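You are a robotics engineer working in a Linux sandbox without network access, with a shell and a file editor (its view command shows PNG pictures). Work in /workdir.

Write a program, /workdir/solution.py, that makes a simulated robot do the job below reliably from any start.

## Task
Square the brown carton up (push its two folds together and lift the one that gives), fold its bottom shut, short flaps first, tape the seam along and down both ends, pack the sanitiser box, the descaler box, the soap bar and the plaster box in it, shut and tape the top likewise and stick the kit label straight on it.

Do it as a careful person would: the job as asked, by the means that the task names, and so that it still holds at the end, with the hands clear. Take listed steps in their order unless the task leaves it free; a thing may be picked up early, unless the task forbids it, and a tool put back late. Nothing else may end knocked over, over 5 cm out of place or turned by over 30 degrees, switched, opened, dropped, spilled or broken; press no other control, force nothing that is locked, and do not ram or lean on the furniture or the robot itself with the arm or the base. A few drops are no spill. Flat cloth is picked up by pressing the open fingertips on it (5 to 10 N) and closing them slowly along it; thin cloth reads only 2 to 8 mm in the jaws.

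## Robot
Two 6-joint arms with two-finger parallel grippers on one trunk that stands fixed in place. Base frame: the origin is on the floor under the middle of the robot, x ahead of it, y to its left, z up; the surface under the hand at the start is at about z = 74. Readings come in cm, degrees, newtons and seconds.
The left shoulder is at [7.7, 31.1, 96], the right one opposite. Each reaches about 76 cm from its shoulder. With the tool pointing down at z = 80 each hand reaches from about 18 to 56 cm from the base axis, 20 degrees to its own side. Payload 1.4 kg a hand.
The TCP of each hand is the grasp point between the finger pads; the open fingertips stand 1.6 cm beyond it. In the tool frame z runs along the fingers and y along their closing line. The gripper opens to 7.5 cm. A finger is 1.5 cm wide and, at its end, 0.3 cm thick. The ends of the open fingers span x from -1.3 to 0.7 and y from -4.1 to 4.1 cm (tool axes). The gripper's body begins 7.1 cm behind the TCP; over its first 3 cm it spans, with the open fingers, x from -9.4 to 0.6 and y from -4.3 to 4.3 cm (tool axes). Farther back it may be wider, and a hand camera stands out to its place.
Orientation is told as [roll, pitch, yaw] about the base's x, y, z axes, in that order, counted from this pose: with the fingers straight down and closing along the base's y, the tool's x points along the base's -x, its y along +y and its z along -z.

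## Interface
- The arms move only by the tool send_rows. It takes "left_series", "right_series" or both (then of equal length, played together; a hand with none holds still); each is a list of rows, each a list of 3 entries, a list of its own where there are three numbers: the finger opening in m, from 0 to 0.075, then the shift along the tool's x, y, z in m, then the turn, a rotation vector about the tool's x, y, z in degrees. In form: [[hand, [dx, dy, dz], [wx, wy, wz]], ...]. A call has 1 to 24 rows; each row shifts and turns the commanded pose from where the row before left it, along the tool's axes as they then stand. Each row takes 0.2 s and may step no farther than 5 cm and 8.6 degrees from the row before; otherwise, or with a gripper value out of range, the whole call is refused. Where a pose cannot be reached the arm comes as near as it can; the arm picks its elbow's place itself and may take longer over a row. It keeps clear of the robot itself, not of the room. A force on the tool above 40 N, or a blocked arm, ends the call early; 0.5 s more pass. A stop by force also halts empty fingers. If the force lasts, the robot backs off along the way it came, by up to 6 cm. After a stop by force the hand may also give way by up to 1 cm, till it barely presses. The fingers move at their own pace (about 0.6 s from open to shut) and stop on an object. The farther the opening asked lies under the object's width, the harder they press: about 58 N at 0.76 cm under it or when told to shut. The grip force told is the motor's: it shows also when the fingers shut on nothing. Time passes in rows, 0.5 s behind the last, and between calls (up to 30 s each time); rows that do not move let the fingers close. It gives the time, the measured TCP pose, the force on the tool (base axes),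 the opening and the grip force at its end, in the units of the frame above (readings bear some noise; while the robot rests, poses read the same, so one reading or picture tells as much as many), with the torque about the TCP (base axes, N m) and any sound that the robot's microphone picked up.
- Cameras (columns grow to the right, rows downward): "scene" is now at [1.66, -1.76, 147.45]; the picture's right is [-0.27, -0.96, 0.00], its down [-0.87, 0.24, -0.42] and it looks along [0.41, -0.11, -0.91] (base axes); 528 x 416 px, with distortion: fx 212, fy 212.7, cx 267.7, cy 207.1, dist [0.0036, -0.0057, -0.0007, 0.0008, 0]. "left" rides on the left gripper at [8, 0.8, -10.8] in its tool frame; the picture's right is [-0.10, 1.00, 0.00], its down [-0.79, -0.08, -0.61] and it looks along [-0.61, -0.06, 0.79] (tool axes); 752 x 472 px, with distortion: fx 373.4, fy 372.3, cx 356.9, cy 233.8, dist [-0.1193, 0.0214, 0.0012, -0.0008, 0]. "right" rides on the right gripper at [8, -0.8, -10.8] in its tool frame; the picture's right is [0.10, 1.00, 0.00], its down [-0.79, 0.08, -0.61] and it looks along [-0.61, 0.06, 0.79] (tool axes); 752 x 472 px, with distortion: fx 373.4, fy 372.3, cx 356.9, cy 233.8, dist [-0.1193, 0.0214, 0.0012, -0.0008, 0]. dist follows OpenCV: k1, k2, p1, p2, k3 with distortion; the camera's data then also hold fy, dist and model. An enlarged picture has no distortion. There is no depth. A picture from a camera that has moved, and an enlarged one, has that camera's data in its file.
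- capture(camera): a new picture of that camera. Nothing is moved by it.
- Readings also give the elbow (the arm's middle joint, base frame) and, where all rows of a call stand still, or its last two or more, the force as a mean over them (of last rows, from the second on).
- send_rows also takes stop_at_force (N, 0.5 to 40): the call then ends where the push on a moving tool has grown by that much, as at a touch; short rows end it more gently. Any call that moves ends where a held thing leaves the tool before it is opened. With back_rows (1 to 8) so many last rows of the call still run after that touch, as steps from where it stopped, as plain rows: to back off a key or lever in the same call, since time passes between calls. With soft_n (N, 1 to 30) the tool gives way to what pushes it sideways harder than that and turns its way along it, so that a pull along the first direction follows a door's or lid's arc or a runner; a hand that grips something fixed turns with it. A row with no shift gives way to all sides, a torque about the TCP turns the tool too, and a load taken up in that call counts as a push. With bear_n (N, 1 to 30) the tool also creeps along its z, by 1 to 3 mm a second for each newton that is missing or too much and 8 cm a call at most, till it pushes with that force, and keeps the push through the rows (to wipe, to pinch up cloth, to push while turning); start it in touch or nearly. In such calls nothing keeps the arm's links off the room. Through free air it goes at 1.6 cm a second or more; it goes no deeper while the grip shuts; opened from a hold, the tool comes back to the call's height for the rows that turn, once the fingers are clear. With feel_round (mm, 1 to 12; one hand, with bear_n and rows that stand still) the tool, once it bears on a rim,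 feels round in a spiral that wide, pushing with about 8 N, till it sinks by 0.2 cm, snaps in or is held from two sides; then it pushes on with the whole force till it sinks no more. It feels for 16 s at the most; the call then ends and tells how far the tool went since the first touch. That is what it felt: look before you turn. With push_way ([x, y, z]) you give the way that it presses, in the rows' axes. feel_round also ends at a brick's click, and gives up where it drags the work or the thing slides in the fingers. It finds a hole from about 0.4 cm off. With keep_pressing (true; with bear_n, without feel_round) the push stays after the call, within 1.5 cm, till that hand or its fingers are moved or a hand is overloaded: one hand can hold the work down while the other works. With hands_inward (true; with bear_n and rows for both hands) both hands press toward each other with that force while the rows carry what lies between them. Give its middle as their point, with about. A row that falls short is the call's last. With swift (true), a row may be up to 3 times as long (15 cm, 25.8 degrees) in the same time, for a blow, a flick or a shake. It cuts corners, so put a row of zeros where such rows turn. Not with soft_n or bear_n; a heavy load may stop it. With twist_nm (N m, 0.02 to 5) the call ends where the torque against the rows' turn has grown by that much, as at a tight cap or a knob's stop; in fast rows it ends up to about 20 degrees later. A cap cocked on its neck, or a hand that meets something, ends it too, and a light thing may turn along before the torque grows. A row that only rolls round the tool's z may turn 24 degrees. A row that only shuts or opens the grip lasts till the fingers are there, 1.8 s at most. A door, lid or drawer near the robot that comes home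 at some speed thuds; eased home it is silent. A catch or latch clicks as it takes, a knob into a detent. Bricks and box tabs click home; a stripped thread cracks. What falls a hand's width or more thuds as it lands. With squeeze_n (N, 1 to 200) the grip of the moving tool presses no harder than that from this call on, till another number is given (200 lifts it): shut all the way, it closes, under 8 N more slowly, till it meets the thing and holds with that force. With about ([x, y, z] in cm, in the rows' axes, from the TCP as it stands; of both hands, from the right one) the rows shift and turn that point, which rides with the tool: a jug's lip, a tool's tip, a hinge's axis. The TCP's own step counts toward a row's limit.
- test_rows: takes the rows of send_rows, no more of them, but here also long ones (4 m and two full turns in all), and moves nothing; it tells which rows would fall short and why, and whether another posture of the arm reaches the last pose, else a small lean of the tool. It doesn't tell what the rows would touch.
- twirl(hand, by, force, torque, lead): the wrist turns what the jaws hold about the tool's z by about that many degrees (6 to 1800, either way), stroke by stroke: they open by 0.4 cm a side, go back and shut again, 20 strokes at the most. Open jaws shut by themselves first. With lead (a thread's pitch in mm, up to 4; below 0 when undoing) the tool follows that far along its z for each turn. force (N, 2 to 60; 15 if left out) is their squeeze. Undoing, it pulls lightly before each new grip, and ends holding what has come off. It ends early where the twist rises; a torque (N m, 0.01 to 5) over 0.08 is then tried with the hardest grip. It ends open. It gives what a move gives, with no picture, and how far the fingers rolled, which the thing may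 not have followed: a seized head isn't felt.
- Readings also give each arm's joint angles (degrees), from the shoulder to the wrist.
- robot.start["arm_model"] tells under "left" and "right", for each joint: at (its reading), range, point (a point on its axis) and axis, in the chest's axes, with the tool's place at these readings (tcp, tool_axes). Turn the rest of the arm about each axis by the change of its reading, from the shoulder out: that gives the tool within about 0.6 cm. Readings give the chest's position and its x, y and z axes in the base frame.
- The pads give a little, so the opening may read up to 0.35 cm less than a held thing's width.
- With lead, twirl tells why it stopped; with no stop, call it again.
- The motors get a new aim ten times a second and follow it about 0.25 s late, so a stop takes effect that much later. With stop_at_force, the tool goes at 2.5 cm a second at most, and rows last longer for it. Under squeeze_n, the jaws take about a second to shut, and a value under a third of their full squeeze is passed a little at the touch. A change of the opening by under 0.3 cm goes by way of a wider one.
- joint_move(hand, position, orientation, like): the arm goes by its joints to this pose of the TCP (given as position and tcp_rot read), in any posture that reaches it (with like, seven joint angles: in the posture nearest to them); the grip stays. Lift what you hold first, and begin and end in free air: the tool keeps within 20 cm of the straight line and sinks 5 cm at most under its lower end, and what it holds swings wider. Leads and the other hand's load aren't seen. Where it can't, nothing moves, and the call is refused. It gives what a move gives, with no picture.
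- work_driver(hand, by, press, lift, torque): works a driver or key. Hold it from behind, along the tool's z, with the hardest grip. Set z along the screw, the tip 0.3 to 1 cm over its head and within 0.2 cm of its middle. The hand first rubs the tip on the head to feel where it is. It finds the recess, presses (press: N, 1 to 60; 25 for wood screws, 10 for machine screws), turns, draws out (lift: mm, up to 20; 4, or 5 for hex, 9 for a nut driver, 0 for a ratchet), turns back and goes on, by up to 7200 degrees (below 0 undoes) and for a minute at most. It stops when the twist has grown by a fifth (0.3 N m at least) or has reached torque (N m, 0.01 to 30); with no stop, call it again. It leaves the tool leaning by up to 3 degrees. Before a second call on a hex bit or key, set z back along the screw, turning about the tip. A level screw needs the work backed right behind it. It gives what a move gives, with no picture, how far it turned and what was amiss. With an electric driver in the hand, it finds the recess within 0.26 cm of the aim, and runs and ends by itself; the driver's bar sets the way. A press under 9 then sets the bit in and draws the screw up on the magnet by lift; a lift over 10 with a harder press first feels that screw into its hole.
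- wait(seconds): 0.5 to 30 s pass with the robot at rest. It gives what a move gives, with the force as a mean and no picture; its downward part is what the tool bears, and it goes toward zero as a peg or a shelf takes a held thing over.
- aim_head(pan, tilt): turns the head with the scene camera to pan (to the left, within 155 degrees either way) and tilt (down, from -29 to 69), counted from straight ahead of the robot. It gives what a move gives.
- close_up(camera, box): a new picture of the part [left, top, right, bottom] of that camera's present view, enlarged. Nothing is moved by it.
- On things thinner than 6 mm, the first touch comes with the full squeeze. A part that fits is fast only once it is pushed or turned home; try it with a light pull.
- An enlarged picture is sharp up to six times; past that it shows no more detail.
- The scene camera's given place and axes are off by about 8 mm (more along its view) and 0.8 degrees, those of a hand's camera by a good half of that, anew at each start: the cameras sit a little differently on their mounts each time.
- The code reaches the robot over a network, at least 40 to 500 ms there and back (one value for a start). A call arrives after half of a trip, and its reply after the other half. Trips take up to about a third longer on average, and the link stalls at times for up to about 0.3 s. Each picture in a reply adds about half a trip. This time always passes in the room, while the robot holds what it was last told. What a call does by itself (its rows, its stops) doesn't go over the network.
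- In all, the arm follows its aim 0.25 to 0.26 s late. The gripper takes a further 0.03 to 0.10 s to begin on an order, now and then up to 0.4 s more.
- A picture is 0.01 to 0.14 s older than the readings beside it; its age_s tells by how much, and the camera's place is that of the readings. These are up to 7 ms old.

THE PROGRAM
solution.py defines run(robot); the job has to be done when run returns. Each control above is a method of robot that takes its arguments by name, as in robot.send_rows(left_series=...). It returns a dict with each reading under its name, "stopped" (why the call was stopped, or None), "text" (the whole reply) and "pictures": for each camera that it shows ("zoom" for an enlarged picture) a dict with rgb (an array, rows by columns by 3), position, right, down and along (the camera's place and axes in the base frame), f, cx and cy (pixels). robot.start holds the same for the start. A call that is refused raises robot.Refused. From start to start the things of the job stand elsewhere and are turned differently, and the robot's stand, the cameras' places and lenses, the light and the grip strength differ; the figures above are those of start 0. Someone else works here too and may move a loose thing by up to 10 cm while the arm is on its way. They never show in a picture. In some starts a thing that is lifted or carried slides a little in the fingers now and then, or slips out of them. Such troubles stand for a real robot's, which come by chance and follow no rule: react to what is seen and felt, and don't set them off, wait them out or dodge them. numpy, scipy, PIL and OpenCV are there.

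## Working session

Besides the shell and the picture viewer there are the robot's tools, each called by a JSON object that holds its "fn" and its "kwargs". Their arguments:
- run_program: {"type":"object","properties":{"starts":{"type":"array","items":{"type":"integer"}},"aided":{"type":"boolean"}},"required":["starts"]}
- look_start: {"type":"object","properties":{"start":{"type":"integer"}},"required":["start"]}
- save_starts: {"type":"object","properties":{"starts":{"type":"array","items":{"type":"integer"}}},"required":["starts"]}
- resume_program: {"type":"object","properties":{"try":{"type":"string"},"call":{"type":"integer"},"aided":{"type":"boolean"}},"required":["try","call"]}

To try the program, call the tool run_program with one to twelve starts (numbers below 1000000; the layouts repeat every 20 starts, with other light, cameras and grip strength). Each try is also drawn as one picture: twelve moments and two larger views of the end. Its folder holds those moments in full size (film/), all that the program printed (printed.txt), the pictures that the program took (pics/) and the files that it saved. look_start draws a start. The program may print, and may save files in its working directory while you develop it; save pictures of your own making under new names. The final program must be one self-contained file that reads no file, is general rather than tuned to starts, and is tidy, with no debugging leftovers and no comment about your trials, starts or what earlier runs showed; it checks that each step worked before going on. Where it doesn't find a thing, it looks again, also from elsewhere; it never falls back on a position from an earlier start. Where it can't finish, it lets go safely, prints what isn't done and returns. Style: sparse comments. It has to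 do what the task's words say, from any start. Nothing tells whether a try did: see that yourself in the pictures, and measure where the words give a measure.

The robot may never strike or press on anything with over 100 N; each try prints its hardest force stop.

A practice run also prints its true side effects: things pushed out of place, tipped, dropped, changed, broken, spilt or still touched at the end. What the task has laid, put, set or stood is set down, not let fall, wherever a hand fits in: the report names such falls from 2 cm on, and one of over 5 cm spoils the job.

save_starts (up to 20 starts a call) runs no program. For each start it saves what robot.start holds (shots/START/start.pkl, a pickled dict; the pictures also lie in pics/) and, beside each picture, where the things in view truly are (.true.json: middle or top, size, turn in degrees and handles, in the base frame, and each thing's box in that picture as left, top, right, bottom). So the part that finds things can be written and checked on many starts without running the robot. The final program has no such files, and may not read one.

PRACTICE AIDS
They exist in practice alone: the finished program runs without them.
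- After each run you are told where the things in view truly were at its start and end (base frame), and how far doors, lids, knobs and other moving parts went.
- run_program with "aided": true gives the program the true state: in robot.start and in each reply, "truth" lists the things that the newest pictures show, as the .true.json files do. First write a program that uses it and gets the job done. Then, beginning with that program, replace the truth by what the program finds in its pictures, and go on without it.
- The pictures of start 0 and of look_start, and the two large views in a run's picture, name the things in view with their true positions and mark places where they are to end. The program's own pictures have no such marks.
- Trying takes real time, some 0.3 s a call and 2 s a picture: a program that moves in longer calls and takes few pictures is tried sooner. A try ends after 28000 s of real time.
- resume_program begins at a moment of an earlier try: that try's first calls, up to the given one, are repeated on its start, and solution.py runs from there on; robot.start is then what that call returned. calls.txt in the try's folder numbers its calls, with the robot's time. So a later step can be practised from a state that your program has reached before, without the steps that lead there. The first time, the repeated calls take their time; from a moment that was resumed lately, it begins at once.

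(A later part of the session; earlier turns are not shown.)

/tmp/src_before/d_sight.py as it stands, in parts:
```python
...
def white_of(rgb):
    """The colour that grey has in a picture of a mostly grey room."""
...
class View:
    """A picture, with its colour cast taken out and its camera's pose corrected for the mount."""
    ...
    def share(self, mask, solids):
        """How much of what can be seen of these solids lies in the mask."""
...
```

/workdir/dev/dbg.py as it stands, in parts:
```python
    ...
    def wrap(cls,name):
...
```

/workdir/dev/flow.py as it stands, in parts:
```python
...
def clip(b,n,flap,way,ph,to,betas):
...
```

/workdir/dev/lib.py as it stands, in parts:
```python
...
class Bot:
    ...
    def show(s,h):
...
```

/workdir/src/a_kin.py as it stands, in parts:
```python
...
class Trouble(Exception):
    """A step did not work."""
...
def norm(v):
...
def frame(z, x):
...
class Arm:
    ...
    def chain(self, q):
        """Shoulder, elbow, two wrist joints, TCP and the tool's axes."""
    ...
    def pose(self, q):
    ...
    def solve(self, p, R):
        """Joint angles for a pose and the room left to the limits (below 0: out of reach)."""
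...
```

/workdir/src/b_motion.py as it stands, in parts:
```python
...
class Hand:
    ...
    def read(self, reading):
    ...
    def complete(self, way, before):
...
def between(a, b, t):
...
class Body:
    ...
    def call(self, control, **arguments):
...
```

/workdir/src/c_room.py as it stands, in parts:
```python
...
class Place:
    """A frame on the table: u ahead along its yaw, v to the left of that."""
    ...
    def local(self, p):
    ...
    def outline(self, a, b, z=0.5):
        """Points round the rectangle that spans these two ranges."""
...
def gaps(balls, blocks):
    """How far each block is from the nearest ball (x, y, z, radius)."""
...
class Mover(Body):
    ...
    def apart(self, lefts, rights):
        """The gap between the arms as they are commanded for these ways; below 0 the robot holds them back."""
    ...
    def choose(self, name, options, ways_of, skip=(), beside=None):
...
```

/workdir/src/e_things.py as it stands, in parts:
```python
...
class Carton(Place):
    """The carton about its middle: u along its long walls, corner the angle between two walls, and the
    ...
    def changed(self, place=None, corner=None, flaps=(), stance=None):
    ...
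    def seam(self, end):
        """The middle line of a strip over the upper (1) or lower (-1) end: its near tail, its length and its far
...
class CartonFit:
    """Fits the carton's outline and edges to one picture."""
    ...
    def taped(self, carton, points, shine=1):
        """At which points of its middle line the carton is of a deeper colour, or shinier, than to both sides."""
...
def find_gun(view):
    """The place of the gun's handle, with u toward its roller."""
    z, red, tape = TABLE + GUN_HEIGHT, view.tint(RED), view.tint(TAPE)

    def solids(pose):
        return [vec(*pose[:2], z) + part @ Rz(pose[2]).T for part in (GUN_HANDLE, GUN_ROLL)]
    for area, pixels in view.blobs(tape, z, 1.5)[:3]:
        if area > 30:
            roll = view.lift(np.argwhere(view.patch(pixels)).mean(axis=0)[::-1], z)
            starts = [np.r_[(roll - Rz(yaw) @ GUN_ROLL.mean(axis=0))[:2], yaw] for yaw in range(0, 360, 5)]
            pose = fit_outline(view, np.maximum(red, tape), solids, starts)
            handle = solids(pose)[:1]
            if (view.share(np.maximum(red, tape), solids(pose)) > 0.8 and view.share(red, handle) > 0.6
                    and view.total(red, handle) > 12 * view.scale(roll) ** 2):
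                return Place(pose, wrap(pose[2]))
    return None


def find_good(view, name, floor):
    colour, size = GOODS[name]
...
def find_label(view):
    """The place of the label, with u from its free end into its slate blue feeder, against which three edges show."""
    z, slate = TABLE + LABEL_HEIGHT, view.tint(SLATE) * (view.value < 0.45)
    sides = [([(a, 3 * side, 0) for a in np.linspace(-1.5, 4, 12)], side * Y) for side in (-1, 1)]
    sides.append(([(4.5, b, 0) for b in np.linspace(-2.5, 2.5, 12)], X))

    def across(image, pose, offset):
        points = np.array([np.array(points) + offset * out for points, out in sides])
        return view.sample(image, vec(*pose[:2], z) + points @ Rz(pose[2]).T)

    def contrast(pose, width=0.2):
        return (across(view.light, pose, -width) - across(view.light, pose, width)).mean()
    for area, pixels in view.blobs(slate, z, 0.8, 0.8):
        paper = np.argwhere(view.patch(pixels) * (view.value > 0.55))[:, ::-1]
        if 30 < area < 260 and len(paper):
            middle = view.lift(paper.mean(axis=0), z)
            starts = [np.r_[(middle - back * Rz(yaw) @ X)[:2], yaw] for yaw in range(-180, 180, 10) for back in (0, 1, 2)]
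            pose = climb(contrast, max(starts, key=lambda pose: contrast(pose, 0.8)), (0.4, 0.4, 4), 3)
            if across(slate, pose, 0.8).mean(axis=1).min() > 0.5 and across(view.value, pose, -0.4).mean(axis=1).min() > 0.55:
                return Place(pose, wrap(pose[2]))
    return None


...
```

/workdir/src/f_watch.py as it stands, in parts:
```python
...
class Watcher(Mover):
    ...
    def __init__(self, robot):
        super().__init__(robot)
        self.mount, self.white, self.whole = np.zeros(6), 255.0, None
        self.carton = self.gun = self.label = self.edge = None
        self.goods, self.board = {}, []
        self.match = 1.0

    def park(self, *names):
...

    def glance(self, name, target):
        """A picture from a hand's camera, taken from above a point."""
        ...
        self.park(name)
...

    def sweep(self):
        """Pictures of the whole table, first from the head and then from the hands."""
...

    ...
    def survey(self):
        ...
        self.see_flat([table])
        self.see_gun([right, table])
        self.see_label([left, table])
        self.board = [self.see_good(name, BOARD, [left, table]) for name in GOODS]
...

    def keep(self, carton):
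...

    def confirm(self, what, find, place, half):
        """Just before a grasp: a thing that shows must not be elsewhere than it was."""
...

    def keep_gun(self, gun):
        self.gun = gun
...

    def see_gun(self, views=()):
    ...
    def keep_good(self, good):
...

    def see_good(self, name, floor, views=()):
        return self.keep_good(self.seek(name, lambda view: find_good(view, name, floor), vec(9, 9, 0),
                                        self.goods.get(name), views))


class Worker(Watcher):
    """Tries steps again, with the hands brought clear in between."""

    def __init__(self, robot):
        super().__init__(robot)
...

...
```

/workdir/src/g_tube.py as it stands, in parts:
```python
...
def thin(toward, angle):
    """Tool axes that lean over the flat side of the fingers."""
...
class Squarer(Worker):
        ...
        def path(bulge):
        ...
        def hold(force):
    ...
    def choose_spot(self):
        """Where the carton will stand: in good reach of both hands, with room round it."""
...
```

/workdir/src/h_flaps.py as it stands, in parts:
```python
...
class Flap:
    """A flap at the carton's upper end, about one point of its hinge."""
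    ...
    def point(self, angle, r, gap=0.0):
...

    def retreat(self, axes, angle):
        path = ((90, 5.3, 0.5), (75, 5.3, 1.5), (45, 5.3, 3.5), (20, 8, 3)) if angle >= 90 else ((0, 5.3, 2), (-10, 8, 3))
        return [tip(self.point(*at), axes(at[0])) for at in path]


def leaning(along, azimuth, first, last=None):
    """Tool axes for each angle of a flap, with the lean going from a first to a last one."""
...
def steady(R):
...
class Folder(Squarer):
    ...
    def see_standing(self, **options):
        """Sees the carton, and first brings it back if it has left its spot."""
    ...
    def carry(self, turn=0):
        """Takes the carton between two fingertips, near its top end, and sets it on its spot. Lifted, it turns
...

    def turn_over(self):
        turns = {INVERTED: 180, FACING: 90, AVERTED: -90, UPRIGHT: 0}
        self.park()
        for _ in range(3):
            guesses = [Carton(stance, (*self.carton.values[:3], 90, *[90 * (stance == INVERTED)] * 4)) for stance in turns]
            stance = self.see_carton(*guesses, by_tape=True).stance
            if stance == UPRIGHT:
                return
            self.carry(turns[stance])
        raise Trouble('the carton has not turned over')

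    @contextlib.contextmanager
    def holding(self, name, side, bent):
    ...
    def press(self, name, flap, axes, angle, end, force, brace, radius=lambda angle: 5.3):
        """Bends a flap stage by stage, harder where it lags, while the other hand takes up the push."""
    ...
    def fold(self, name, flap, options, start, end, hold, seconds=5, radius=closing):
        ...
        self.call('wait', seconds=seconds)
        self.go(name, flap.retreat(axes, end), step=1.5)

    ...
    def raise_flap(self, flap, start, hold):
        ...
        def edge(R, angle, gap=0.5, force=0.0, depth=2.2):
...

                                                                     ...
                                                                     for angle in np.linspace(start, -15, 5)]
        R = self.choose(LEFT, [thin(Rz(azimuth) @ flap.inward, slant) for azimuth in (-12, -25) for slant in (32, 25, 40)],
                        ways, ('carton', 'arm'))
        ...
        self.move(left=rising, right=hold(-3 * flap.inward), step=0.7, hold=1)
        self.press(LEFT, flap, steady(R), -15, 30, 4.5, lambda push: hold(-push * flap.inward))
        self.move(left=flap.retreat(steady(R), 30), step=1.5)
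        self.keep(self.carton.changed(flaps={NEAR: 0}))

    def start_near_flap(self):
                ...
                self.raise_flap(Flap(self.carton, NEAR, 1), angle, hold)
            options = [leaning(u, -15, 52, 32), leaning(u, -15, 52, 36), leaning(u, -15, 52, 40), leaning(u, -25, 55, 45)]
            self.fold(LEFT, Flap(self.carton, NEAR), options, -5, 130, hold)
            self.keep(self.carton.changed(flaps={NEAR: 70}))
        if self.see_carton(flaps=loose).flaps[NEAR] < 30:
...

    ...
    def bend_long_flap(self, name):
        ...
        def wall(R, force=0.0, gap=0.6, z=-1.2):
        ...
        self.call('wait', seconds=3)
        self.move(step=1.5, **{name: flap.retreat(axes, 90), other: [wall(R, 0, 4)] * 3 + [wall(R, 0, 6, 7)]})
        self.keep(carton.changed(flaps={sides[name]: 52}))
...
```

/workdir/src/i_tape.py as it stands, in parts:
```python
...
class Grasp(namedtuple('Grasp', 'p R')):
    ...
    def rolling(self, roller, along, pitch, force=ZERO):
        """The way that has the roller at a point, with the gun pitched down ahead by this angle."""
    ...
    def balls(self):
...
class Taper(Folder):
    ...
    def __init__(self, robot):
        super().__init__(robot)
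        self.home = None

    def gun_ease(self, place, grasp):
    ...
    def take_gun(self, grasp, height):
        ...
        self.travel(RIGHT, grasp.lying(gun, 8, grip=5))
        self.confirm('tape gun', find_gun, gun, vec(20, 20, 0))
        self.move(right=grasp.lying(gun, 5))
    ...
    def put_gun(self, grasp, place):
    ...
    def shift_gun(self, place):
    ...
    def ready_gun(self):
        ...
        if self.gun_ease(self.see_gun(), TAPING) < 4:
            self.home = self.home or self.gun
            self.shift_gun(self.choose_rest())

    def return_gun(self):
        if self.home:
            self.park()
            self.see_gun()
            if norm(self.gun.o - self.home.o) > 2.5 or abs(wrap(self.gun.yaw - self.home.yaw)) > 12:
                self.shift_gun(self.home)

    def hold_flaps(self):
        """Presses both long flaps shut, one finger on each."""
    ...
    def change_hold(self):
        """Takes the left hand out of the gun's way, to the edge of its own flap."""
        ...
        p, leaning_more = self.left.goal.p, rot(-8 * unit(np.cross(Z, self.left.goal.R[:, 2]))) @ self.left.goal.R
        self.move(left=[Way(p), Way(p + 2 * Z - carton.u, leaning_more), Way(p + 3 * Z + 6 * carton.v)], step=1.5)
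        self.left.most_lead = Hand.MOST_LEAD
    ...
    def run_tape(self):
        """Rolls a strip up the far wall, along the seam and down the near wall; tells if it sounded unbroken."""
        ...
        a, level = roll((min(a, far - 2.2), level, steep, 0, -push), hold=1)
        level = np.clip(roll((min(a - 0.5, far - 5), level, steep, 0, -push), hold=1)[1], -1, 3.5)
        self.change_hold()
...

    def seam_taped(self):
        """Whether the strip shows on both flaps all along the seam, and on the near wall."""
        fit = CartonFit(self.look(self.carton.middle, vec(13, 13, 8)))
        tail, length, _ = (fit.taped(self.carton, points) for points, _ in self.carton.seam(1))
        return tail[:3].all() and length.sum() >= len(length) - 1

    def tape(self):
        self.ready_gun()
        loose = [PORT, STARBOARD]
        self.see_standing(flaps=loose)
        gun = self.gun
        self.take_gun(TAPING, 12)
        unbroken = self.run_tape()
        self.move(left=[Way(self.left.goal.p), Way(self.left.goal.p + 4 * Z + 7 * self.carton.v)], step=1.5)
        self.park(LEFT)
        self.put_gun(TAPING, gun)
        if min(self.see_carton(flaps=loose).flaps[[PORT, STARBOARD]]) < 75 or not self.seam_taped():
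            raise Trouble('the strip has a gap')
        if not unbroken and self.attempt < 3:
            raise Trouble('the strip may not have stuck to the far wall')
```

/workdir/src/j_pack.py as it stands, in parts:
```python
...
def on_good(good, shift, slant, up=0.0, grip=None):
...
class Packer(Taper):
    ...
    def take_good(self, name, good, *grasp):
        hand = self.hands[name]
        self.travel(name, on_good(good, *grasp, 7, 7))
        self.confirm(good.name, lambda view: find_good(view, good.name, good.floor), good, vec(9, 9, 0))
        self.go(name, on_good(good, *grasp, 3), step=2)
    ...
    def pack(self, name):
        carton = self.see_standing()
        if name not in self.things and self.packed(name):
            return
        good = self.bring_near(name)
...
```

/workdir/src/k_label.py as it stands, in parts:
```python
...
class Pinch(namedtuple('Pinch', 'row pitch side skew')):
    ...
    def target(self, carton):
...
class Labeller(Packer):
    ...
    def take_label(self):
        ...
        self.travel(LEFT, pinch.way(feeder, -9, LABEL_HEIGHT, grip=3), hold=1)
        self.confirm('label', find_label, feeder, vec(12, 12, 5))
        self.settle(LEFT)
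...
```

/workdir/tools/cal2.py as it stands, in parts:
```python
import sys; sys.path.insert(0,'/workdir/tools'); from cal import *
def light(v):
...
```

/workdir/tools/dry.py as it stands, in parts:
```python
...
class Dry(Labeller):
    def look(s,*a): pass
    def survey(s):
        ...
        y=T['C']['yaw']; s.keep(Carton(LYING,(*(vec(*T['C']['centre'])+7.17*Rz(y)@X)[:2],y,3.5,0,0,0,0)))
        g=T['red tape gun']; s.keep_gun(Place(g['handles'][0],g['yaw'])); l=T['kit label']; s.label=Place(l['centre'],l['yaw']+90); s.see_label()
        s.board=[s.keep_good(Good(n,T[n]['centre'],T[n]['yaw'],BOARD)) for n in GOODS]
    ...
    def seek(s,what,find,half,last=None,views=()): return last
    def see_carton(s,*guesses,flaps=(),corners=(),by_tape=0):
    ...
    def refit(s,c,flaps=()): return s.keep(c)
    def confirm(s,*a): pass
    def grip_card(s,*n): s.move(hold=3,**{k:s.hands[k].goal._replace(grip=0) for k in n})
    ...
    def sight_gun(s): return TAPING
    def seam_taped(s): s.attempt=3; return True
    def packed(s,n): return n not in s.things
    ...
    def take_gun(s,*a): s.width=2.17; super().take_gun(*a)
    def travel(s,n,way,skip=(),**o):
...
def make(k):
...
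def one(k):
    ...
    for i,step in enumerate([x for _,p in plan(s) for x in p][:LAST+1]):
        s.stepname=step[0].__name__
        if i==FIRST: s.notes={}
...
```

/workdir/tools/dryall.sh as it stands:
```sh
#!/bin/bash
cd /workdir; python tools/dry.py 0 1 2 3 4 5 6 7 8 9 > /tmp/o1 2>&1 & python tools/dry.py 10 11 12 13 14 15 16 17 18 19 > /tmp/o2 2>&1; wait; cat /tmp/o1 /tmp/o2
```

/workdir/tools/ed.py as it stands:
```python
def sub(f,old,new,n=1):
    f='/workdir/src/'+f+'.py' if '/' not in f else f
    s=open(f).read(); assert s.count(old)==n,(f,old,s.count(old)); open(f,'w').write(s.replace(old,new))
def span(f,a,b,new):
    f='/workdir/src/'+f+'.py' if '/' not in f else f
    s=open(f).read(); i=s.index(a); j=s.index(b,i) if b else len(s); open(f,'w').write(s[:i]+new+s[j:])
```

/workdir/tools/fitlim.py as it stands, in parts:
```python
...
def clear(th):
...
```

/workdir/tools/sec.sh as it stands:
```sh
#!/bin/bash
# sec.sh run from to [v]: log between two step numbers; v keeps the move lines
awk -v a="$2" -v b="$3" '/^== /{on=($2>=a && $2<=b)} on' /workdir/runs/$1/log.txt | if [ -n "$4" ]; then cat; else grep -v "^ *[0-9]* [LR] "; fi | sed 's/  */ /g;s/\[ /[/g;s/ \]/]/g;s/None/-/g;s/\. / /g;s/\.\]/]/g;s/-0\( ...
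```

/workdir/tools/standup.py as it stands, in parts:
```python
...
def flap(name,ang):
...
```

View /workdir/view/a.png

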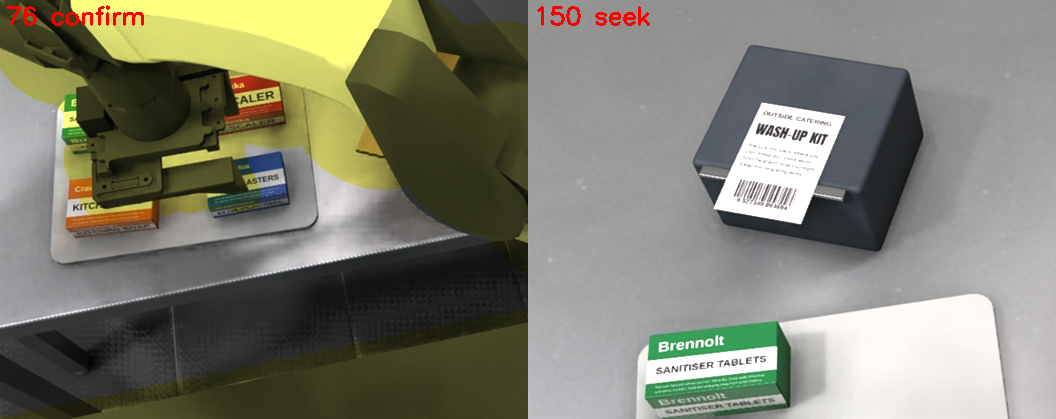

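```bash
cd /workdir; cat > /tmp/e4.py <<'E'
from ed import *
sub('e_things','''                return Place(pose, wrap(pose[2]))
    return None


def find_paper''','''                return max((Place(pose, wrap(pose[2] + turn)) for turn in (0, 180)),
                           key=lambda place: view.share(slate, [place.outline((5.5, 9), (-5, 5), LABEL_HEIGHT)]))
    return None


def find_paper''')
sub('e_things','''"""The place of the label, with u from its free end into its slate blue feeder, against which three edges show."""''','''"""The place of the label, with u from its free end into its slate blue feeder, against which it shows."""''')
span('f_watch','    def glance','    def sweep','''    def peek(self, name):
        """A picture from a hand's camera."""
        hand, (height, width) = self.hands[name], self.robot.start['pictures'][name]['rgb'].shape[:2]
        picture = self.call('close_up', camera=name, box=[0, 0, width, height])['pictures']['zoom']
        view, turn = View(picture, white=white_of(picture['rgb'])), hand.R @ hand.told[1].T
        view.eye, view.R = hand.p + turn @ (view.eye - hand.told[0]), turn @ view.R
        return view

    def glance(self, name, target):
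        """Takes a hand's camera over a point for a picture."""
        eye = vec(np.clip(target[0] - 6, 28, 42), target[1], TABLE + 34)
        axes = [frame(target - eye, X) @ Rz(roll) @ self.HAND_GAZE.T for roll in range(0, 360, 30)]
        ways = [Way(eye - R @ self.HAND_EYE, R, grip=7.5) for R in axes]
        self.travel(name, self.choose(name, ways, lambda way: [way]), hold=2)
        view = self.peek(name)
        self.park(name)
        return view

''')
span('f_watch','    def confirm(self','    def keep_gun','''    def confirm(self, name, find, place, half, close=False):
        """Just before a grasp: if a thing seems to have left its place, the hand makes way for a clear look."""
        now = find(self.peek(name) if close else self.look(place.o + 3 * Z, half + vec(8, 8, 0)))
        if norm(now.o - place.o) > 1.5 if now else close:
            way = self.hands[name].goal
            self.park(name)
            now = find(self.look(place.o + 3 * Z, half))
            if not now or norm(now.o - place.o) > 1:
                raise Trouble('the thing to be taken has been moved')
            self.travel(name, way)

''')
span('f_watch','    def see_good','class Worker','''    def see_good(self, name, floor, views=()):
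        last = self.goods.get(name)
        good = self.keep_good(self.seek(name, lambda view: find_good(view, name, floor), vec(9, 9, 0), last, views))
        if floor and last and min(norm(good.o - other.o) for other in [last, *self.board]) > 7:
            return self.see_good(name, 0)
        return good


''')
sub('i_tape',"self.confirm('tape gun', find_gun","self.confirm(RIGHT, find_gun")
sub('k_label',"self.confirm('label', find_label","self.confirm(LEFT, find_label")
sub('j_pack',"""        self.travel(name, on_good(good, *grasp, 7, 7))
        self.confirm(good.name, lambda view: find_good(view, good.name, good.floor), good, vec(9, 9, 0))""","""        self.travel(name, on_good(good, *grasp, 7, 7), hold=1)
        self.confirm(name, lambda view: find_good(view, good.name, good.floor), good, vec(9, 9, 0), close=True)""")
sub('j_pack','''        if name not in self.things and self.packed(name):
            return''','''        if self.attempt > 1 and self.packed(name):
            self.things.pop(name, None)
            return''')
sub('f_watch','''        self.see_gun([right, table])
''','''        self.home = self.see_gun([right, table])
''')
sub('f_watch','self.carton = self.gun = self.label = self.edge = None','self.carton = self.gun = self.home = self.label = self.edge = None')
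sub('i_tape','''            self.home = self.home or self.gun
''','')
span('i_tape','    def return_gun','    def hold_flaps','''    def return_gun(self):
        self.park()
        self.see_gun()
        if norm(self.gun.o - self.home.o) > 2.5 or abs(wrap(self.gun.yaw - self.home.yaw)) > 12:
            self.shift_gun(self.home)

''')
sub('i_tape','        self.home = None\n','        self.unbroken = False\n')
E
PYTHONPATH=tools python /tmp/e4.py; sed -i "s/g=T\['red tape gun'\]; s.keep_gun(/g=T['red tape gun']; s.home=s.keep_gun(/; s/def confirm(s,\*a): pass/def confirm(s,*a,**k): pass/" tools/dry.py
tools/sec.sh 114_start24 10 10 v | grep -v "^ *[0-9]* R " | cut -c1-165 | sed 's/ bbf.*C\[/ C[/' | sed -n '1,42p'
```

```text
== 10 tape call 278 t 626
 tape gun#60 [42.3 -55.6] -19 err [-0.7 0.1] 0
 tape gun#62 [40.7 -57.1] 29 err [-0.4 -0.2] 0
 see#63 inv [43 -19 -20 89 80 49 86 50] m=0.97 err [-0.1 0 -0.1] -0.2 88.8 [88, 49, 88, 51]
 gun #65 droop -0.7 err handle [-0.3 -0.1 0.3] centre [-0.2 -0.1 0.4] roller b -0.1 -13.0 92
 312 L [-7.9 0.8 26.8] err [0.1 -0.1 -0.1] [0 0 0] F [-2 2 0] o 5.96 ld 0.6 lbf=88 C[42.8 -18.7 86.1] -20 up[0 0 -1]
 314 L [-7.9 0.8 24.8] err [0.2 -0.2 -0.2] [0 0 0] F [-2 2 -2] o 5.96 ld 0.6 lbf=88 C[42.8 -18.7 86.1] -21 up[0 0 -1]
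 315 L [-7.9 0.8 24.8] err [0 0 -0.3] [0 1 0] F [1 -2 1] o 5.96 ld 0.9 lbf=88 C[42.8 -18.7 86.1] -21 up[0 0 -1]
 316 L [-7.9 0.8 24.8] err [-0.1 -0.1 -0.3] [1 0 0] F [1 -2 0] o 5.96 ld 1.2 lbf=88 C[42.8 -18.7 86.1] -21 up[0 0 -1]
 317 L [-7.7 0.7 19] err [-0.2 -0.5 0] [0 1 -1] F [-2 2 14] o 5.95 ld 9.1 lbf=90 lw=89 fbf=89 C[42.8 -18.5 86.1] -21 up[0 0 -1]
 roll [13 -4.2] is [12.5 0.2 -4.6] b 0.2 F [3 -4] C [-0.1 0.3] L [-7.2 -0.2] [-1 14]
 roll [11.4 -4.2] is [10.7 0.2 -4.2] b -0.1 F [8 -2] C [-0.3 0.3] L [-7.4 -0.1] [-3 14]
 322 heard: rip
 roll [10.7 -1] is [9.4 0.2 -1.1] b 0.0 F [7 -5] C [-1.3 0.2] L [-8.3 -0.3] [-4 18]
 323 heard: rip
 roll [9.4 -0.4] is [9.9 0 0.2] b -0.2 F [7 -2] C [-1.3 0.2] L [-8.3 -0.3] [-2 16]
 roll [9.4 0.2] is [9.5 0.3 1] b 0.2 F [2 -3] C [-0.1 0.3] L [-7.2 -0.1] [-1 14]
 roll [9.4 0.8] is [7.1 0.9 1.1] b 0.9 F [-1 -4] C [-0.2 0.4] L [-7.2 -0.1] [-2 14]
 326 heard: rip
 roll [7.1 1.1] is [6.1 0.4 0.8] b 0.6 F [2 4] C [-0.2 0.4] L [-7.2 -0.1] [-1 14]
 roll [4.4 0.8] is [5 -0.2 0.8] b -0.0 F [3 4] C [-0.2 0.4] L [-7.2 -0.1] [-2 13]
 328 left hand out of reach, approached as far as the arm can: row 5 (row 5: the arm would meet the other arm; short by 1.6 cm and 3.0 degrees)
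 328 L [-7.7 6.7 22] err [0 -6.7 -2.7] [5 7 0] F [-2 0 7] o 6.0 ld 7.3 lbf=90 lw=89 fbf=90 C[42.8 -18.4 86.1] -21 up[0 0 -1]
 329 left hand out of reach, approached as far as the arm can: row 1 (row 1: the arm would meet the other arm; short by 1.3 cm and 5.0 degrees)
 329 L [-2.5 5.7 18.6] err [-4.6 -4.6 0.6] [21 -27 -20] F [1 0 4] o 0.0 ld 11.7 lbf=90 C[42.6 -18.9 86.1] -21 up[0 0 -1]
 330 right hand out of reach, approached as far as the arm can: row 1 (row 1: the arm would meet the other arm; short by 0.6 cm and 1.0 degrees)
 331 right hand out of reach, approached as far as the arm can: row 1 (row 1: the arm would meet the other arm; short by 0.6 cm and 1.0 degrees)
 roll [-10.6 0.8] is [4.9 -0.2 0.8] b -0.1 F [2 3] C [-0.1 -0.2] L [-6.4 0.7] [1 5]
 332 heard: rip
 roll [-11.3 0.8] is [4.3 0.1 0.9] b -0.3 F [2 1] C [-0.1 -0.2] L [-6.4 0.7] [0 6]
 roll [-11.9 0.8] is [4 0 0.9] b -0.3 F [2 0] C [-0.1 -0.2] L [-6.4 0.7] [1 5]
 roll [-12.5 0.8] is [3.2 -0.1 1] b -0.5 F [3 0] C [-0.1 -0.2] L [-6.4 0.7] [1 6]
 roll [-13.1 0.8] is [2.4 -0.1 0.9] b -0.6 F [2 -1] C [-0.1 -0.2] L [-6.4 0.7] [1 6]
 roll [-13.7 0.8] is [1.5 -0.1 1] b -0.3 F [2 -2] C [-0.2 -0.2] L [-6.4 0.7] [0 6]
 roll [-14.3 0.8] is [1 -0.2 1] b -0.4 F [1 -2] C [-0.2 -0.2] L [-6.5 0.7] [1 6]
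 roll [-14.9 0.8] is [0.9 -0.6 1] b -1.1 F [4 -3] C [-0.2 -0.2] L [-6.5 0.7] [1 5]
 roll [-15.5 0.8] is [0.8 -0.7 1] b -1.1 F [4 -3] C [-0.2 -0.2] L [-6.5 0.7] [1 6]
 340 right hand out of reach, approached as far as the arm can: row 1 (row 1: the arm would meet the other arm; short by 0.6 cm and 0.0 degrees)
 roll [-16.1 0.8] is [0.8 -0.7 1.1] b -1.4 F [4 -3] C [-0.2 -0.2] L [-6.5 0.7] [1 5]
 341 right hand out of reach, approached as far as the arm can: row 2 (row 2: the arm would meet the other arm; short by 0.3 cm and 0.0 degrees)
 roll [-16.7 0.8] is [0.8 -0.8 1.1] b -1.4 F [5 -2] C [-0.2 -0.2] L [-6.5 0.7] [0 5]
 342 right hand out of reach, approached as far as the arm can: row 1 (row 1: the arm would meet the other arm; short by 0.6 cm and 0.0 degrees)
```

```bash
cd /workdir; cat > /tmp/t7.py <<'E'
import sys; sys.path.insert(0,'/workdir/tools')
from dry import *
s=make(0); s.survey(); s.choose_spot()
rec=[]
mv=s.move
def move(step=3,hold=0,**t):
    if 'left' in t:
        last=s.left.goal
        for w in ([t['left']] if isinstance(t['left'],Way) else t['left']):
            w=s.left.complete(w,last); rec.extend([between(last,w,.5),w]); last=w
    mv(step=step,hold=hold,**t)
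s.move=move
for x,y,yaw in (43,-19,-20),(43,-19,-26),(43,-19,-32),(43,-16,-17),(39,-20,-20),(39,-20,-28),(41,-28,-24),(41,-28,-33),(45,-22,-22):
  for st in INVERTED,UPRIGHT:
    c=s.keep(Carton(st,(x,y,yaw,90,88,50,88,50))); s.park(); s.hold_flaps(); hold=s.left.goal; rec.clear(); s.change_hold(); side=s.left.goal
    R=lambda a,p=70,f=7.5:TAPING.rolling(c(a,0,c.top+1.2),c.u,p,-f*Z)._replace(grip=2.2)
    print(x,y,yaw,st[:3],'hold@',c.local(hold.p)[0].round(),[round(float(s.apart([hold],[R(a)])),1) for a in (4.4,6,7.5)],'change',[round(float(s.apart(rec,[R(a)])),1) for a in (4.4,6,7.5)],'soft',round(float(s.apart(rec,[R(6,f=4)])),1),
      'side',[round(float(s.apart([side],[R(a,p)])),1) for a,p in ((1,62),(-3,55),(-7,49),(-11,44))])
E
python /tmp/t7.py; grep -h -B0 "meet the" runs/114_start{20,22,23,29,31,37,21,27}/log.txt | cut -c1-120 | awk '{print $2,$(NF-8),$(NF-7),$(NF-6)}' | sort | uniq -c
```

```text
43 -19 -20 inv hold@ -8.0 [5.5, 7.0, 8.3] change [2.9, 4.3, 5.1] soft 5.2 side [9.7, 10.5, 12.6, 13.9]
43 -19 -20 upr hold@ -8.0 [5.9, 7.4, 8.8] change [2.7, 4.1, 5.0] soft 5.2 side [10.1, 10.8, 12.7, 13.8]
43 -19 -26 inv hold@ -8.0 [5.2, 6.6, 8.0] change [2.7, 4.1, 5.4] soft 5.1 side [9.5, 9.8, 11.5, 12.9]
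43 -19 -26 upr hold@ -8.0 [5.7, 7.1, 8.6] change [2.5, 4.0, 5.1] soft 5.1 side [9.8, 10.4, 12.5, 13.7]
43 -19 -32 inv hold@ -8.0 [4.9, 6.4, 7.8] change [2.6, 4.0, 5.3] soft 5.0 side [9.6, 9.2, 10.2, 11.3]
43 -19 -32 upr hold@ -8.0 [5.5, 7.0, 8.4] change [2.4, 3.9, 5.2] soft 5.1 side [9.6, 9.6, 11.0, 12.0]
43 -16 -17 inv hold@ -8.0 [5.5, 6.9, 8.2] change [2.9, 4.3, 5.1] soft 5.2 side [9.9, 10.6, 12.4, 13.7]
43 -16 -17 upr hold@ -8.0 [5.8, 7.3, 8.7] change [2.7, 4.2, 5.0] soft 5.2 side [10.3, 10.9, 12.6, 13.6]
39 -20 -20 inv hold@ -8.0 [5.8, 7.2, 8.4] change [3.0, 4.3, 5.2] soft 5.2 side [10.0, 10.7, 12.7, 14.3]
39 -20 -20 upr hold@ -8.0 [6.1, 7.6, 8.9] change [2.9, 4.3, 5.1] soft 5.2 side [10.3, 11.0, 12.9, 14.1]
39 -20 -28 inv hold@ -8.0 [5.2, 6.7, 8.1] change [2.7, 4.2, 5.1] soft 5.1 side [9.6, 10.2, 12.2, 13.4]
39 -20 -28 upr hold@ -8.0 [5.7, 7.2, 8.6] change [2.6, 4.0, 5.1] soft 5.1 side [9.9, 10.4, 12.1, 13.9]
41 -28 -24 inv hold@ -9.0 [8.8, 10.2, 11.6] change [5.4, 6.6, 7.8] soft 7.6 side [9.5, 10.0, 10.8, 12.7]
41 -28 -24 upr hold@ -8.0 [8.6, 10.0, 11.3] change [4.8, 5.9, 7.1] soft 6.9 side [9.9, 10.3, 11.5, 13.0]
41 -28 -33 inv hold@ -9.0 [8.3, 9.7, 11.1] change [5.2, 6.4, 7.7] soft 7.7 side [14.0, 12.9, 13.3, 14.5]
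41 -28 -33 upr hold@ -8.0 [7.6, 9.0, 10.3] change [4.0, 5.4, 6.5] soft 6.4 side [10.2, 10.0, 10.3, 11.6]
45 -22 -22 inv hold@ -8.0 [7.0, 8.4, 9.8] change [4.2, 5.4, 6.6] soft 6.4 side [9.7, 9.8, 11.2, 12.3]
45 -22 -22 upr hold@ -8.0 [6.1, 7.5, 8.9] change [2.7, 4.1, 5.3] soft 5.1 side [10.1, 10.3, 12.2, 13.1]
      1 left 1: the armawk: cmd. line:1: (FILENAME=- FNR=2) fatal: attempt to access field -7
```

```bash
cd /workdir; tools/sec.sh 114_start24 10 10 v | grep -E "^ (317|327|328) [LR]" | cut -c1-100; grep -E "^ *(327|328)" runs/114_start24/calls.txt | cut -c1-300; for k in 22 23 29 31 37 20; do tools/sec.sh 114_start$k 10 10 v | grep -A3 -m1 -E "roll \[4\.|roll \[5\.[0-3]|roll \[3\." | grep -E "roll| L " | head -2| cut -c1-110; done; cat > /tmp/t8.py <<'E'
exec(open('/tmp/t7.py').read().split('for x,y,yaw')[0])
c=s.keep(Carton(INVERTED,(43,-19,-20,90,88,50,88,50))); s.park(); s.hold_flaps(); hold=s.left.goal
L=hold._replace(force=ZERO,torque=ZERO); R=TAPING.rolling(c(4.4,0,c.top+.8),c.u,70,-7.5*Z)._replace(grip=2.2)
for h,w in (s.left,L),(s.right,R):
    q=h.aim(w,h.arm.solve(w.p,w.R)[0]); print(q,[c.local(p) for p in h.arm.chain(q)[0]],c.R.T@w.R[:,0],c.R.T@w.R[:,2])
a,b=[s.balls(h.name,h.aim(w,h.arm.solve(w.p,w.R)[0]),w.grip) for h,w in ((s.left,L),(s.right,R))]
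D=distance.cdist(a[:,:3],b[:,:3])-a[:,3:]-b[:,3]
for f in np.argsort(D,axis=None)[:4]:
    i,j=np.unravel_index(f,D.shape); print(i,j,len(a),D[i,j].round(1),c.local(a[i,:3]),c.local(b[j,:3]))
E
python /tmp/t8.py
```

```text
 317 L [-7.7 0.7 19] err [-0.2 -0.5 0] [0 1 -1] F [-2 2 14] o 5.95 ld 9.1 lbf=90 lw=89 fbf=89 bbf=90
 327 R [0.8 0.7 37.5] err [0.2 0 -0.1] [-1 -1 -1] F [3 -1 4] o 2.18 ld 2.2 lbf=90 lw=89 fbf=90 bbf=9
 328 L [-7.7 6.7 22] err [0 -6.7 -2.7] [5 7 0] F [-2 0 7] o 6.0 ld 7.3 lbf=90 lw=89 fbf=90 bbf=90 bw
327 725.7 s send_rows
328 727.5 s send_rows
 roll [5.2 1.2] is [6 -0.3 1.2] b -0.2 F [2 4] C [-0.3 0] L [-7.5 0] [-1 14]
 377 L [-7.7 6.7 22] err [0 0.1 -0.4] [0 0 0] F [2 -1 1] o 5.96 ld 1.0 lbf=90 bbf=90 lw=89 bw=91 fbf=89 C[42.7
 roll [4.2 1] is [4.5 -0.4 1.1] b -0.5 F [3 3] C [-0.4 0.2] L [-7.6 -0.1] [-1 15]
 296 L [-7.7 6.7 22] err [-0.1 0.1 -0.3] [0 0 0] F [1 -2 0] o 5.95 ld 1.1 lbf=90 bbf=90 lw=88 bw=92 fbf=90 C[4
 roll [5.2 1.2] is [5.6 -0.6 1.3] b -0.5 F [3 4] C [-0.3 0.1] L [-7.4 -0.1] [-2 15]
 310 L [-7.7 6.7 22] err [0 -0.1 -0.3] [0 0 0] F [3 -3 1] o 5.98 ld 1.0 lbf=90 bbf=90 lw=89 bw=91 fbf=89 C[43.
[57.9 43.8 58.7 45.2 97.  10.9] [array([-50. ,  32.2,  22. ]), array([-35.5,  20.9,  41. ]), array([-15.6,   5.4,  41.6]), array([-12.5,   3. ,  35.3]), array([-7.7,  0.7, 19. ])] [-0.8  0.4 -0.5] [ 0.5 -0.2 -0.8]
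[  0.5  -4.5  99.7  41.   37.9 -55.6] [array([-29.1, -22.3,  22. ]), array([-31.1, -23. ,  48.3]), array([ -7.7, -14.3,  52. ]), array([ -2.9, -12.5,  46.7]), array([ 0.1,  0.3, 35.5])] [ 0.3 -0.4 -0.9] [ 0.1  0.9 -0.4]
46 9 52 2.2 [-9.5  0.6 37.8] [-3.2 -2.  40. ]
46 10 52 2.3 [-9.5  0.6 37.8] [-3.6 -1.2 41.5]
46 6 52 2.3 [-9.5  0.6 37.8] [-2.7 -0.4 39.2]
46 8 52 2.6 [-9.5  0.6 37.8] [-2.9 -2.7 38.6]
```

```bash
cd /workdir; cat > /tmp/e5.py <<'E'
from ed import *
sub('i_tape','[Way(p), Way(p + 2 * Z - carton.u, leaning_more), Way(p + 3 * Z + 6 * carton.v)]','[Way(p, leaning_more), Way(p + 2 * Z - 1.5 * carton.u), Way(p + 3 * Z + 6 * carton.v)]')
sub('i_tape','min(a - 0.5, far - 5)','min(a - 0.5, far - 4.2)')
span('i_tape','    def seam_taped',None,'''    def seam_taped(self):
        """Whether the strip holds both flaps level all along the seam, and shows on the near wall."""
        carton = self.see_carton(flaps=[PORT, STARBOARD])
        fit = CartonFit(self.look(carton.middle, vec(13, 13, 8)))
        tail, length, _ = (fit.taped(carton, points) for points, _ in carton.seam(1))
        return min(carton.flaps[[PORT, STARBOARD]]) > 75 and tail[:3].all() and length.sum() >= len(length) - 1

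    def tape(self):
        if self.attempt > 1 and self.unbroken and self.seam_taped():
            return
        self.unbroken = False
        self.ready_gun()
        if min(self.see_standing(flaps=[PORT, STARBOARD]).flaps[[PORT, STARBOARD]]) < 35:
            raise Trouble('a long flap stands too high')
        gun = self.gun
        self.take_gun(TAPING, 12)
        self.unbroken = self.run_tape()
        self.move(left=[Way(self.left.goal.p), Way(self.left.goal.p + 4 * Z + 7 * self.carton.v)], step=1.5)
        self.park(LEFT)
        self.put_gun(TAPING, gun)
        if not self.seam_taped():
            raise Trouble('the strip has a gap')
        if not self.unbroken and self.attempt < 3:
            raise Trouble('the strip may not have stuck to the far wall')
''')
span('h_flaps','    def turn_over','    @contextlib','''    def turn_over(self):
        turns = {INVERTED: 180, FACING: 90, AVERTED: -90, UPRIGHT: 0}
        self.park()
        for _ in range(3):
            guesses = [Carton(stance, (*self.carton.values[:3], 90, *[90 * (stance == INVERTED)] * 4)) for stance in turns]
            stance = self.see_carton(*guesses, by_tape=True).stance
            if stance == UPRIGHT:
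                return
            self.carry(turns[stance])
        raise Trouble('the carton has not turned over')

''')
E
PYTHONPATH=tools python /tmp/e5.py; sed -i "s/def seam_taped(s): s.attempt=3; return True/def seam_taped(s): s.attempt=3; return True\n    def peek(s,n): pass/" tools/dry.py; sed -i 's/        s.stepname=step\[0\].__name__$/        s.stepname=step[0].__name__; s.attempt=1/' tools/dry.py; tools/dryall.sh | cut -c1-330
```

```text
0 spot [ 43. -18.] -25 slides 1 (-3.6, 20, 1, 0) r40:40,-34 r20:40,-34 r30:37,-34 19s
     shut_short_flaps press ARM 0.9
1 spot [ 42. -27.] -31 slides 1 (-3.6, 32, -1, -15) l0:34,11 l30:31,11 r-30:28,-37 23s
     stand l room -1.8; pack take_good/travel l carton 0.9; pack put_good/travel r carton -0.0
2 spot [ 43. -18.] -25 slides 0 (-3.6, 20, 1, 0) l0:37,2 l0:37,2 l0:37,2 l0:37,2 20s
     shut_short_flaps press ARM 0.9
3 spot [ 43. -18.] -25 slides 1 (-3.6, 20, 1, 0) r30:43,-37 l0:44,6 r30:43,-37 l30:44,6 r20:43,-37 l0:44,6 r20:43,-37 23s
     shut_short_flaps press ARM 0.9
4 spot [ 42. -18.] -25 slides 1 (-3.6, 20, 1, 0) r10:40,-37 l0:41,4 r10:40,-37 r40:40,-37 r40:40,-37 22s
     start_near_flap raise_flap BODY -0.3; start_near_flap fold BODY -0.2; shut_short_flaps press ARM 0.9
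5 spot [ 39. -18.] -25 slides 1 (-3.6, 26, 1, 0) l0:40,-1 r40:31,-31 20s
     start_near_flap raise_flap BODY -1.1; start_near_flap fold BODY -1.0; shut_short_flaps press ARM 1.0
6 spot [ 43. -18.] -25 slides 1 (-3.6, 26, 1, 0) l0:46,2 r20:46,-1 r40:46,-1 r10:46,-1 21s
     shut_short_flaps press ARM 0.9
7 spot [ 43. -25.] -30 slides 1 (3.6, 26, 1, 0) l10:35,12 21s
8 spot [ 43. -18.] -25 slides 1 (-3.6, 20, 1, 0) l0:30,16 r30:46,-1 l0:40,-1 20s
     shut_short_flaps press ARM 0.9
9 spot [ 42. -19.] -26 slides 1 (-3.6, 20, 1, 0) r10:43,-37 l0:41,3 r10:40,-46 r30:40,-46 r40:40,-46 26s
     start_near_flap raise_flap BODY -0.2; start_near_flap fold BODY -0.1
10 spot [ 43. -18.] -25 slides 1 (-3.6, 20, 1, 0) l-10:43,5 l-10:43,5 l0:34,5 l0:34,5 26s
     shut_short_flaps press ARM 0.9
11 spot [ 40. -19.] -26 slides 1 (-3.6, 32, 1, 0) l0:28,11 l0:28,11 l0:31,11 l0:31,11 30s
     start_near_flap raise_flap BODY -1.1; start_near_flap fold BODY -1.0
12 spot [ 39. -25.] -30 slides 1 (3.6, 20, 1, 0) r40:37,-43 r20:37,-43 24s
     start_near_flap raise_flap BODY -1.2; start_near_flap fold BODY -1.2
13 spot [ 44. -22.] -28 slides 1 (-3.6, 20, 1, 0) r10:34,-34 r40:34,-34 19s
14 spot [ 40. -18.] -25 slides 1 (-3.6, 40, 1, 0) r40:43,-1 r40:40,-1 20s
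     start_near_flap raise_flap BODY -1.1; start_near_flap fold BODY -1.0; shut_short_flaps press ARM 1.0; take_label travel l carton 0.1
15 spot [ 43. -18.] -25 slides 2 (-3.6, 20, 1, 0) l0:37,5 l0:37,5 l0:31,5 l0:31,5 20s
     shut_short_flaps press ARM 0.9
16 spot [ 42. -21.] -27 slides 1 (-3.6, 26, 1, 0) l10:30,3 19s
     start_near_flap raise_flap BODY -0.0
17 spot [ 42. -18.] -25 slides 1 (3.6, 26, -1, 0) r-30:31,-31 l10:43,-1 r40:34,-31 21s
     pack put_good/travel r carton 1.0; start_near_flap raise_flap BODY -0.3; start_near_flap fold BODY -0.2; shut_short_flaps press ARM 0.9
18 spot [ 42. -18.] -25 slides 1 (-3.6, 26, 1, 0) l0:34,5 l0:34,5 l10:37,5 l0:31,2 23s
     start_near_flap raise_flap BODY -0.3; start_near_flap fold BODY -0.2; shut_short_flaps press ARM 0.9
19 spot [ 43. -18.] -25 slides 2 (-3.6, 32, 1, 0) l0:37,2 l0:31,2 l0:28,2 l0:28,2 29s
     crack slide BODY -0.5; shut_short_flaps press ARM 0.9
```

```bash
cd /workdir; cat > /tmp/e6.py <<'E'
from ed import *
sub('h_flaps','''        self.press(LEFT, flap, steady(R), -15, 30, 4.5, lambda push: hold(-push * flap.inward))
        self.move(left=flap.retreat(steady(R), 30), step=1.5)
        self.keep(self.carton.changed(flaps={NEAR: 0}))''','''        self.press(LEFT, flap, steady(R), -15, 55, 4.5, lambda push: hold(-push * flap.inward))
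        self.move(left=[tip(flap.point(*at), R) for at in ((45, 5.3, 1), (20, 5.5, 2), (10, 8.5, 3))], step=1.5)
        self.keep(self.carton.changed(flaps={NEAR: 15}))''')
sub('h_flaps','for azimuth in (-12, -25) for slant in (32, 25, 40)]','for azimuth in (-12, -25, -38) for slant in (32, 25, 40, 18)]')
span('h_flaps','            options = [leaning(u, -15, 52, 32)','            self.keep(self.carton.changed(flaps={NEAR: 70','''            # The fingers' slanted side must lean clear of the flap's edge.
            angle = max(0, self.carton.flaps[NEAR])
            options = [leaning(u, azimuth, max(last, 52 - angle), last) for azimuth, last in ((-15, 32), (-15, 36), (-15, 40), (-25, 45))]
            self.fold(LEFT, Flap(self.carton, NEAR), options, angle - 5, 130, hold)
''')
sub('h_flaps','''path = ((90, 5.3, 0.5), (75, 5.3, 1.5), (45, 5.3, 3.5), (20, 8, 3)) if angle >= 90 else ((0, 5.3, 2), (-10, 8, 3))
        return [tip(self.point(*at), axes(at[0])) for at in path]''','''path = (90, 5.3, 0.5), (75, 5.3, 1.5), (45, 5.3, 3.5), (20, 8, 3)
        return [tip(self.point(*at), axes(at[0])) for at in path]''')
sub('h_flaps','def retreat(self, axes, angle)','def retreat(self, axes)')
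sub('h_flaps','flap.retreat(axes, end)','flap.retreat(axes)')
sub('h_flaps','flap.retreat(axes, 90)','flap.retreat(axes)')
E
PYTHONPATH=tools python /tmp/e6.py; (FIRST=6 LAST=18 python tools/dry.py 5 11 1 & FIRST=6 LAST=18 python tools/dry.py 12 14 7; wait) | cut -c1-250
```

```text
12 TROUBLE 17 start_near_flap the left hand cannot reach [ 32. -20.  90.] ['start_near_flap', 'raise_flap', 'press']
12 spot [ 39. -25.] -30 slides 1 None r40:37,-43 r20:37,-43 19s
     start_near_flap raise_flap BODY -0.3
14 spot [ 40. -18.] -25 slides 1 None r40:43,-1 r40:40,-1 17s
     start_near_flap raise_flap BODY -1.0; shut_short_flaps press ARM 1.0
7 TROUBLE 17 start_near_flap the left hand cannot reach [ 37. -20.  90.] ['start_near_flap', 'raise_flap', 'press']
7 spot [ 43. -25.] -30 slides 1 None l10:35,12 14s
5 spot [ 39. -18.] -25 slides 1 None l0:40,-1 r40:31,-31 20s
     start_near_flap raise_flap BODY -1.0; shut_short_flaps press ARM 1.0
11 spot [ 40. -19.] -26 slides 1 None l0:28,11 l0:28,11 l0:31,11 l0:31,11 22s
     start_near_flap raise_flap BODY -1.0
1 TROUBLE 17 start_near_flap the left hand cannot reach [ 35. -21.  90.] ['start_near_flap', 'raise_flap', 'press']
1 spot [ 42. -27.] -31 slides 1 None l0:34,11 l30:31,11 r-30:28,-37 18s
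     pack take_good/travel l carton 0.9; pack put_good/travel r carton -0.0
```

```bash
cd /workdir; cat > /tmp/t9.py <<'E'
import sys; sys.path.insert(0,'/workdir/tools')
from dry import *
s=make(5); s.survey(); s.choose_spot()
for x,y,yaw in (39,-18,-25),(39,-25,-30),(42,-27,-31),(37,-18,-25):
    c=s.keep(Carton(UPRIGHT,(x,y,yaw,90,-72,0,0,0))); flap=Flap(c,NEAR,1); start=-72
    def edge(R, angle, gap=0.5, force=0.0, depth=2.2):
        ahead = R[:, 1] * np.sign(R[:, 1] @ flap.inward)
        return tip(flap.point(angle, FLAP) + depth * R[:, 2] - gap * ahead, R, force * ahead, 0)
    print(x,y)
    for az in (-12,-25,-38):
      for sl in (18,25,32,40):
        R=thin(Rz(az)@flap.inward,sl); ws=[edge(R,start,3,0,-3),edge(R,start,2.5),edge(R,start,.5,4.5),edge(R,-45,.5,4.5),edge(R,-15,.5,4.5),tip(flap.point(30,5.3),R),tip(flap.point(55,5.3),R),tip(flap.point(10,8.5,3),R)]
        qs,rooms=zip(*[s.left.arm.solve(w.p,w.R) for w in ws]); g=[gaps(s.balls(LEFT,q,0),s.things['stand']).min() for q in qs]
        if min(rooms[:6])>-3: print('  ',az,sl,np.round(rooms).astype(int),np.round(g,1)[:4])
E
python /tmp/t9.py
```

```text
39 -18
   -12 18 [43 52 45 37 27 15 13 19] [ 3.1 -0.4  0.7  3.9]
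   -12 25 [53 60 54 47 36 26 24 30] [ 2.1 -1.1 -0.   3. ]
   -12 32 [61 63 63 56 46 37 35 40] [ 1.1 -1.9 -0.8  2.1]
   -12 40 [53 57 60 61 57 49 47 52] [-0.6 -3.1 -1.8  1.1]
   -25 18 [48 52 51 44 33 21 19 25] [ 3.2 -0.5  0.4  3.7]
   -25 25 [54 52 51 49 44 33 31 37] [ 2.2 -1.2 -0.1  2.9]
   -25 32 [53 52 50 49 46 42 41 46] [ 1.2 -1.9 -0.8  2.1]
   -25 40 [44 48 50 48 45 42 40 45] [-0.1 -3.1 -1.8  1. ]
   -38 18 [38 38 37 35 32 26 23 30] [ 3.4 -0.5  0.2  3.5]
   -38 25 [38 38 37 35 32 29 28 32] [ 2.5 -1.2 -0.3  3. ]
   -38 32 [38 37 37 35 32 29 28 32] [ 1.5 -1.9 -0.8  2.1]
   -38 40 [37 37 37 35 32 29 28 32] [ 0.5 -3.1 -1.8  1.1]
39 -25
   -12 25 [44 42 35 28 17  6  3 11] [ 2.4 -0.9  0.   3.2]
   -12 32 [55 51 45 37 27 17 14 22] [ 1.3 -1.9 -0.8  2.2]
   -12 40 [63 59 55 48 38 29 26 34] [ 0.1 -3.1 -1.8  1.2]
   -25 18 [41 40 32 24 13  1 -3  6] [ 3.6 -0.4  0.8  3.9]
   -25 25 [49 47 43 35 24 13 10 18] [ 2.6 -1.  -0.   3.1]
   -25 32 [49 47 46 45 35 25 21 30] [ 1.6 -1.9 -0.8  2.2]
   -25 40 [48 46 45 44 41 38 35 42] [ 0.5 -3.1 -1.8  1.2]
   -38 18 [34 33 33 29 18  5  2 10] [ 4.  -0.3  0.6  3.8]
   -38 25 [34 33 33 32 29 17 14 23] [ 3.2 -0.9  0.   3.2]
   -38 32 [34 33 33 32 29 26 25 29] [ 2.2 -1.9 -0.8  2.4]
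   -38 40 [33 33 33 31 29 26 25 29] [ 0.6 -2.5 -1.8  1.4]
42 -27
   -12 32 [48 43 36 29 17  7  3 13] [ 2.3 -0.2  1.3  4. ]
   -12 40 [58 53 47 39 29 19 16 26] [ 0.6 -0.5  0.7  3.1]
   -25 25 [44 41 34 26 14  2 -2  8] [3.7 0.6 1.9 4.8]
   -25 32 [44 43 42 36 25 14 10 20] [2.3 0.1 1.2 4. ]
   -25 40 [43 42 41 40 37 27 24 34] [ 0.6 -0.1  0.7  3.2]
   -38 25 [29 29 29 28 18  6  3 13] [4.  1.3 2.2 5.1]
   -38 32 [29 29 29 28 26 18 15 25] [2.6 0.9 1.7 4.4]
   -38 40 [29 29 29 28 26 24 23 26] [0.9 0.8 1.4 3.7]
37 -18
   -12 18 [43 51 47 39 29 18 16 21] [ 1.7 -0.5  0.1  3.2]
   -12 25 [52 61 56 48 38 29 26 32] [ 0.8 -1.2 -0.4  2.6]
   -12 32 [61 63 64 57 47 39 37 42] [-0.8 -1.9 -0.9  2. ]
   -12 40 [54 56 60 62 58 51 49 54] [-2.3 -3.1 -1.8  1. ]
   -25 18 [48 55 53 46 35 24 22 28] [ 1.9 -0.5  0.1  3. ]
   -25 25 [57 55 54 52 46 36 34 39] [ 1.1 -1.2 -0.4  2.5]
   -25 32 [52 54 53 51 48 44 43 48] [ 0.2 -1.9 -0.9  2. ]
   -25 40 [44 48 52 50 47 44 42 47] [-0.9 -3.1 -1.8  1. ]
   -38 18 [41 40 40 38 35 29 27 33] [ 2.3 -0.5  0.1  2.9]
   -38 25 [42 40 40 38 35 31 30 35] [ 1.6 -1.2 -0.4  2.5]
   -38 32 [42 40 40 38 35 31 30 34] [ 0.9 -1.9 -0.9  2. ]
   -38 40 [36 40 39 37 34 31 30 34] [-0.1 -3.1 -1.8  1. ]
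```

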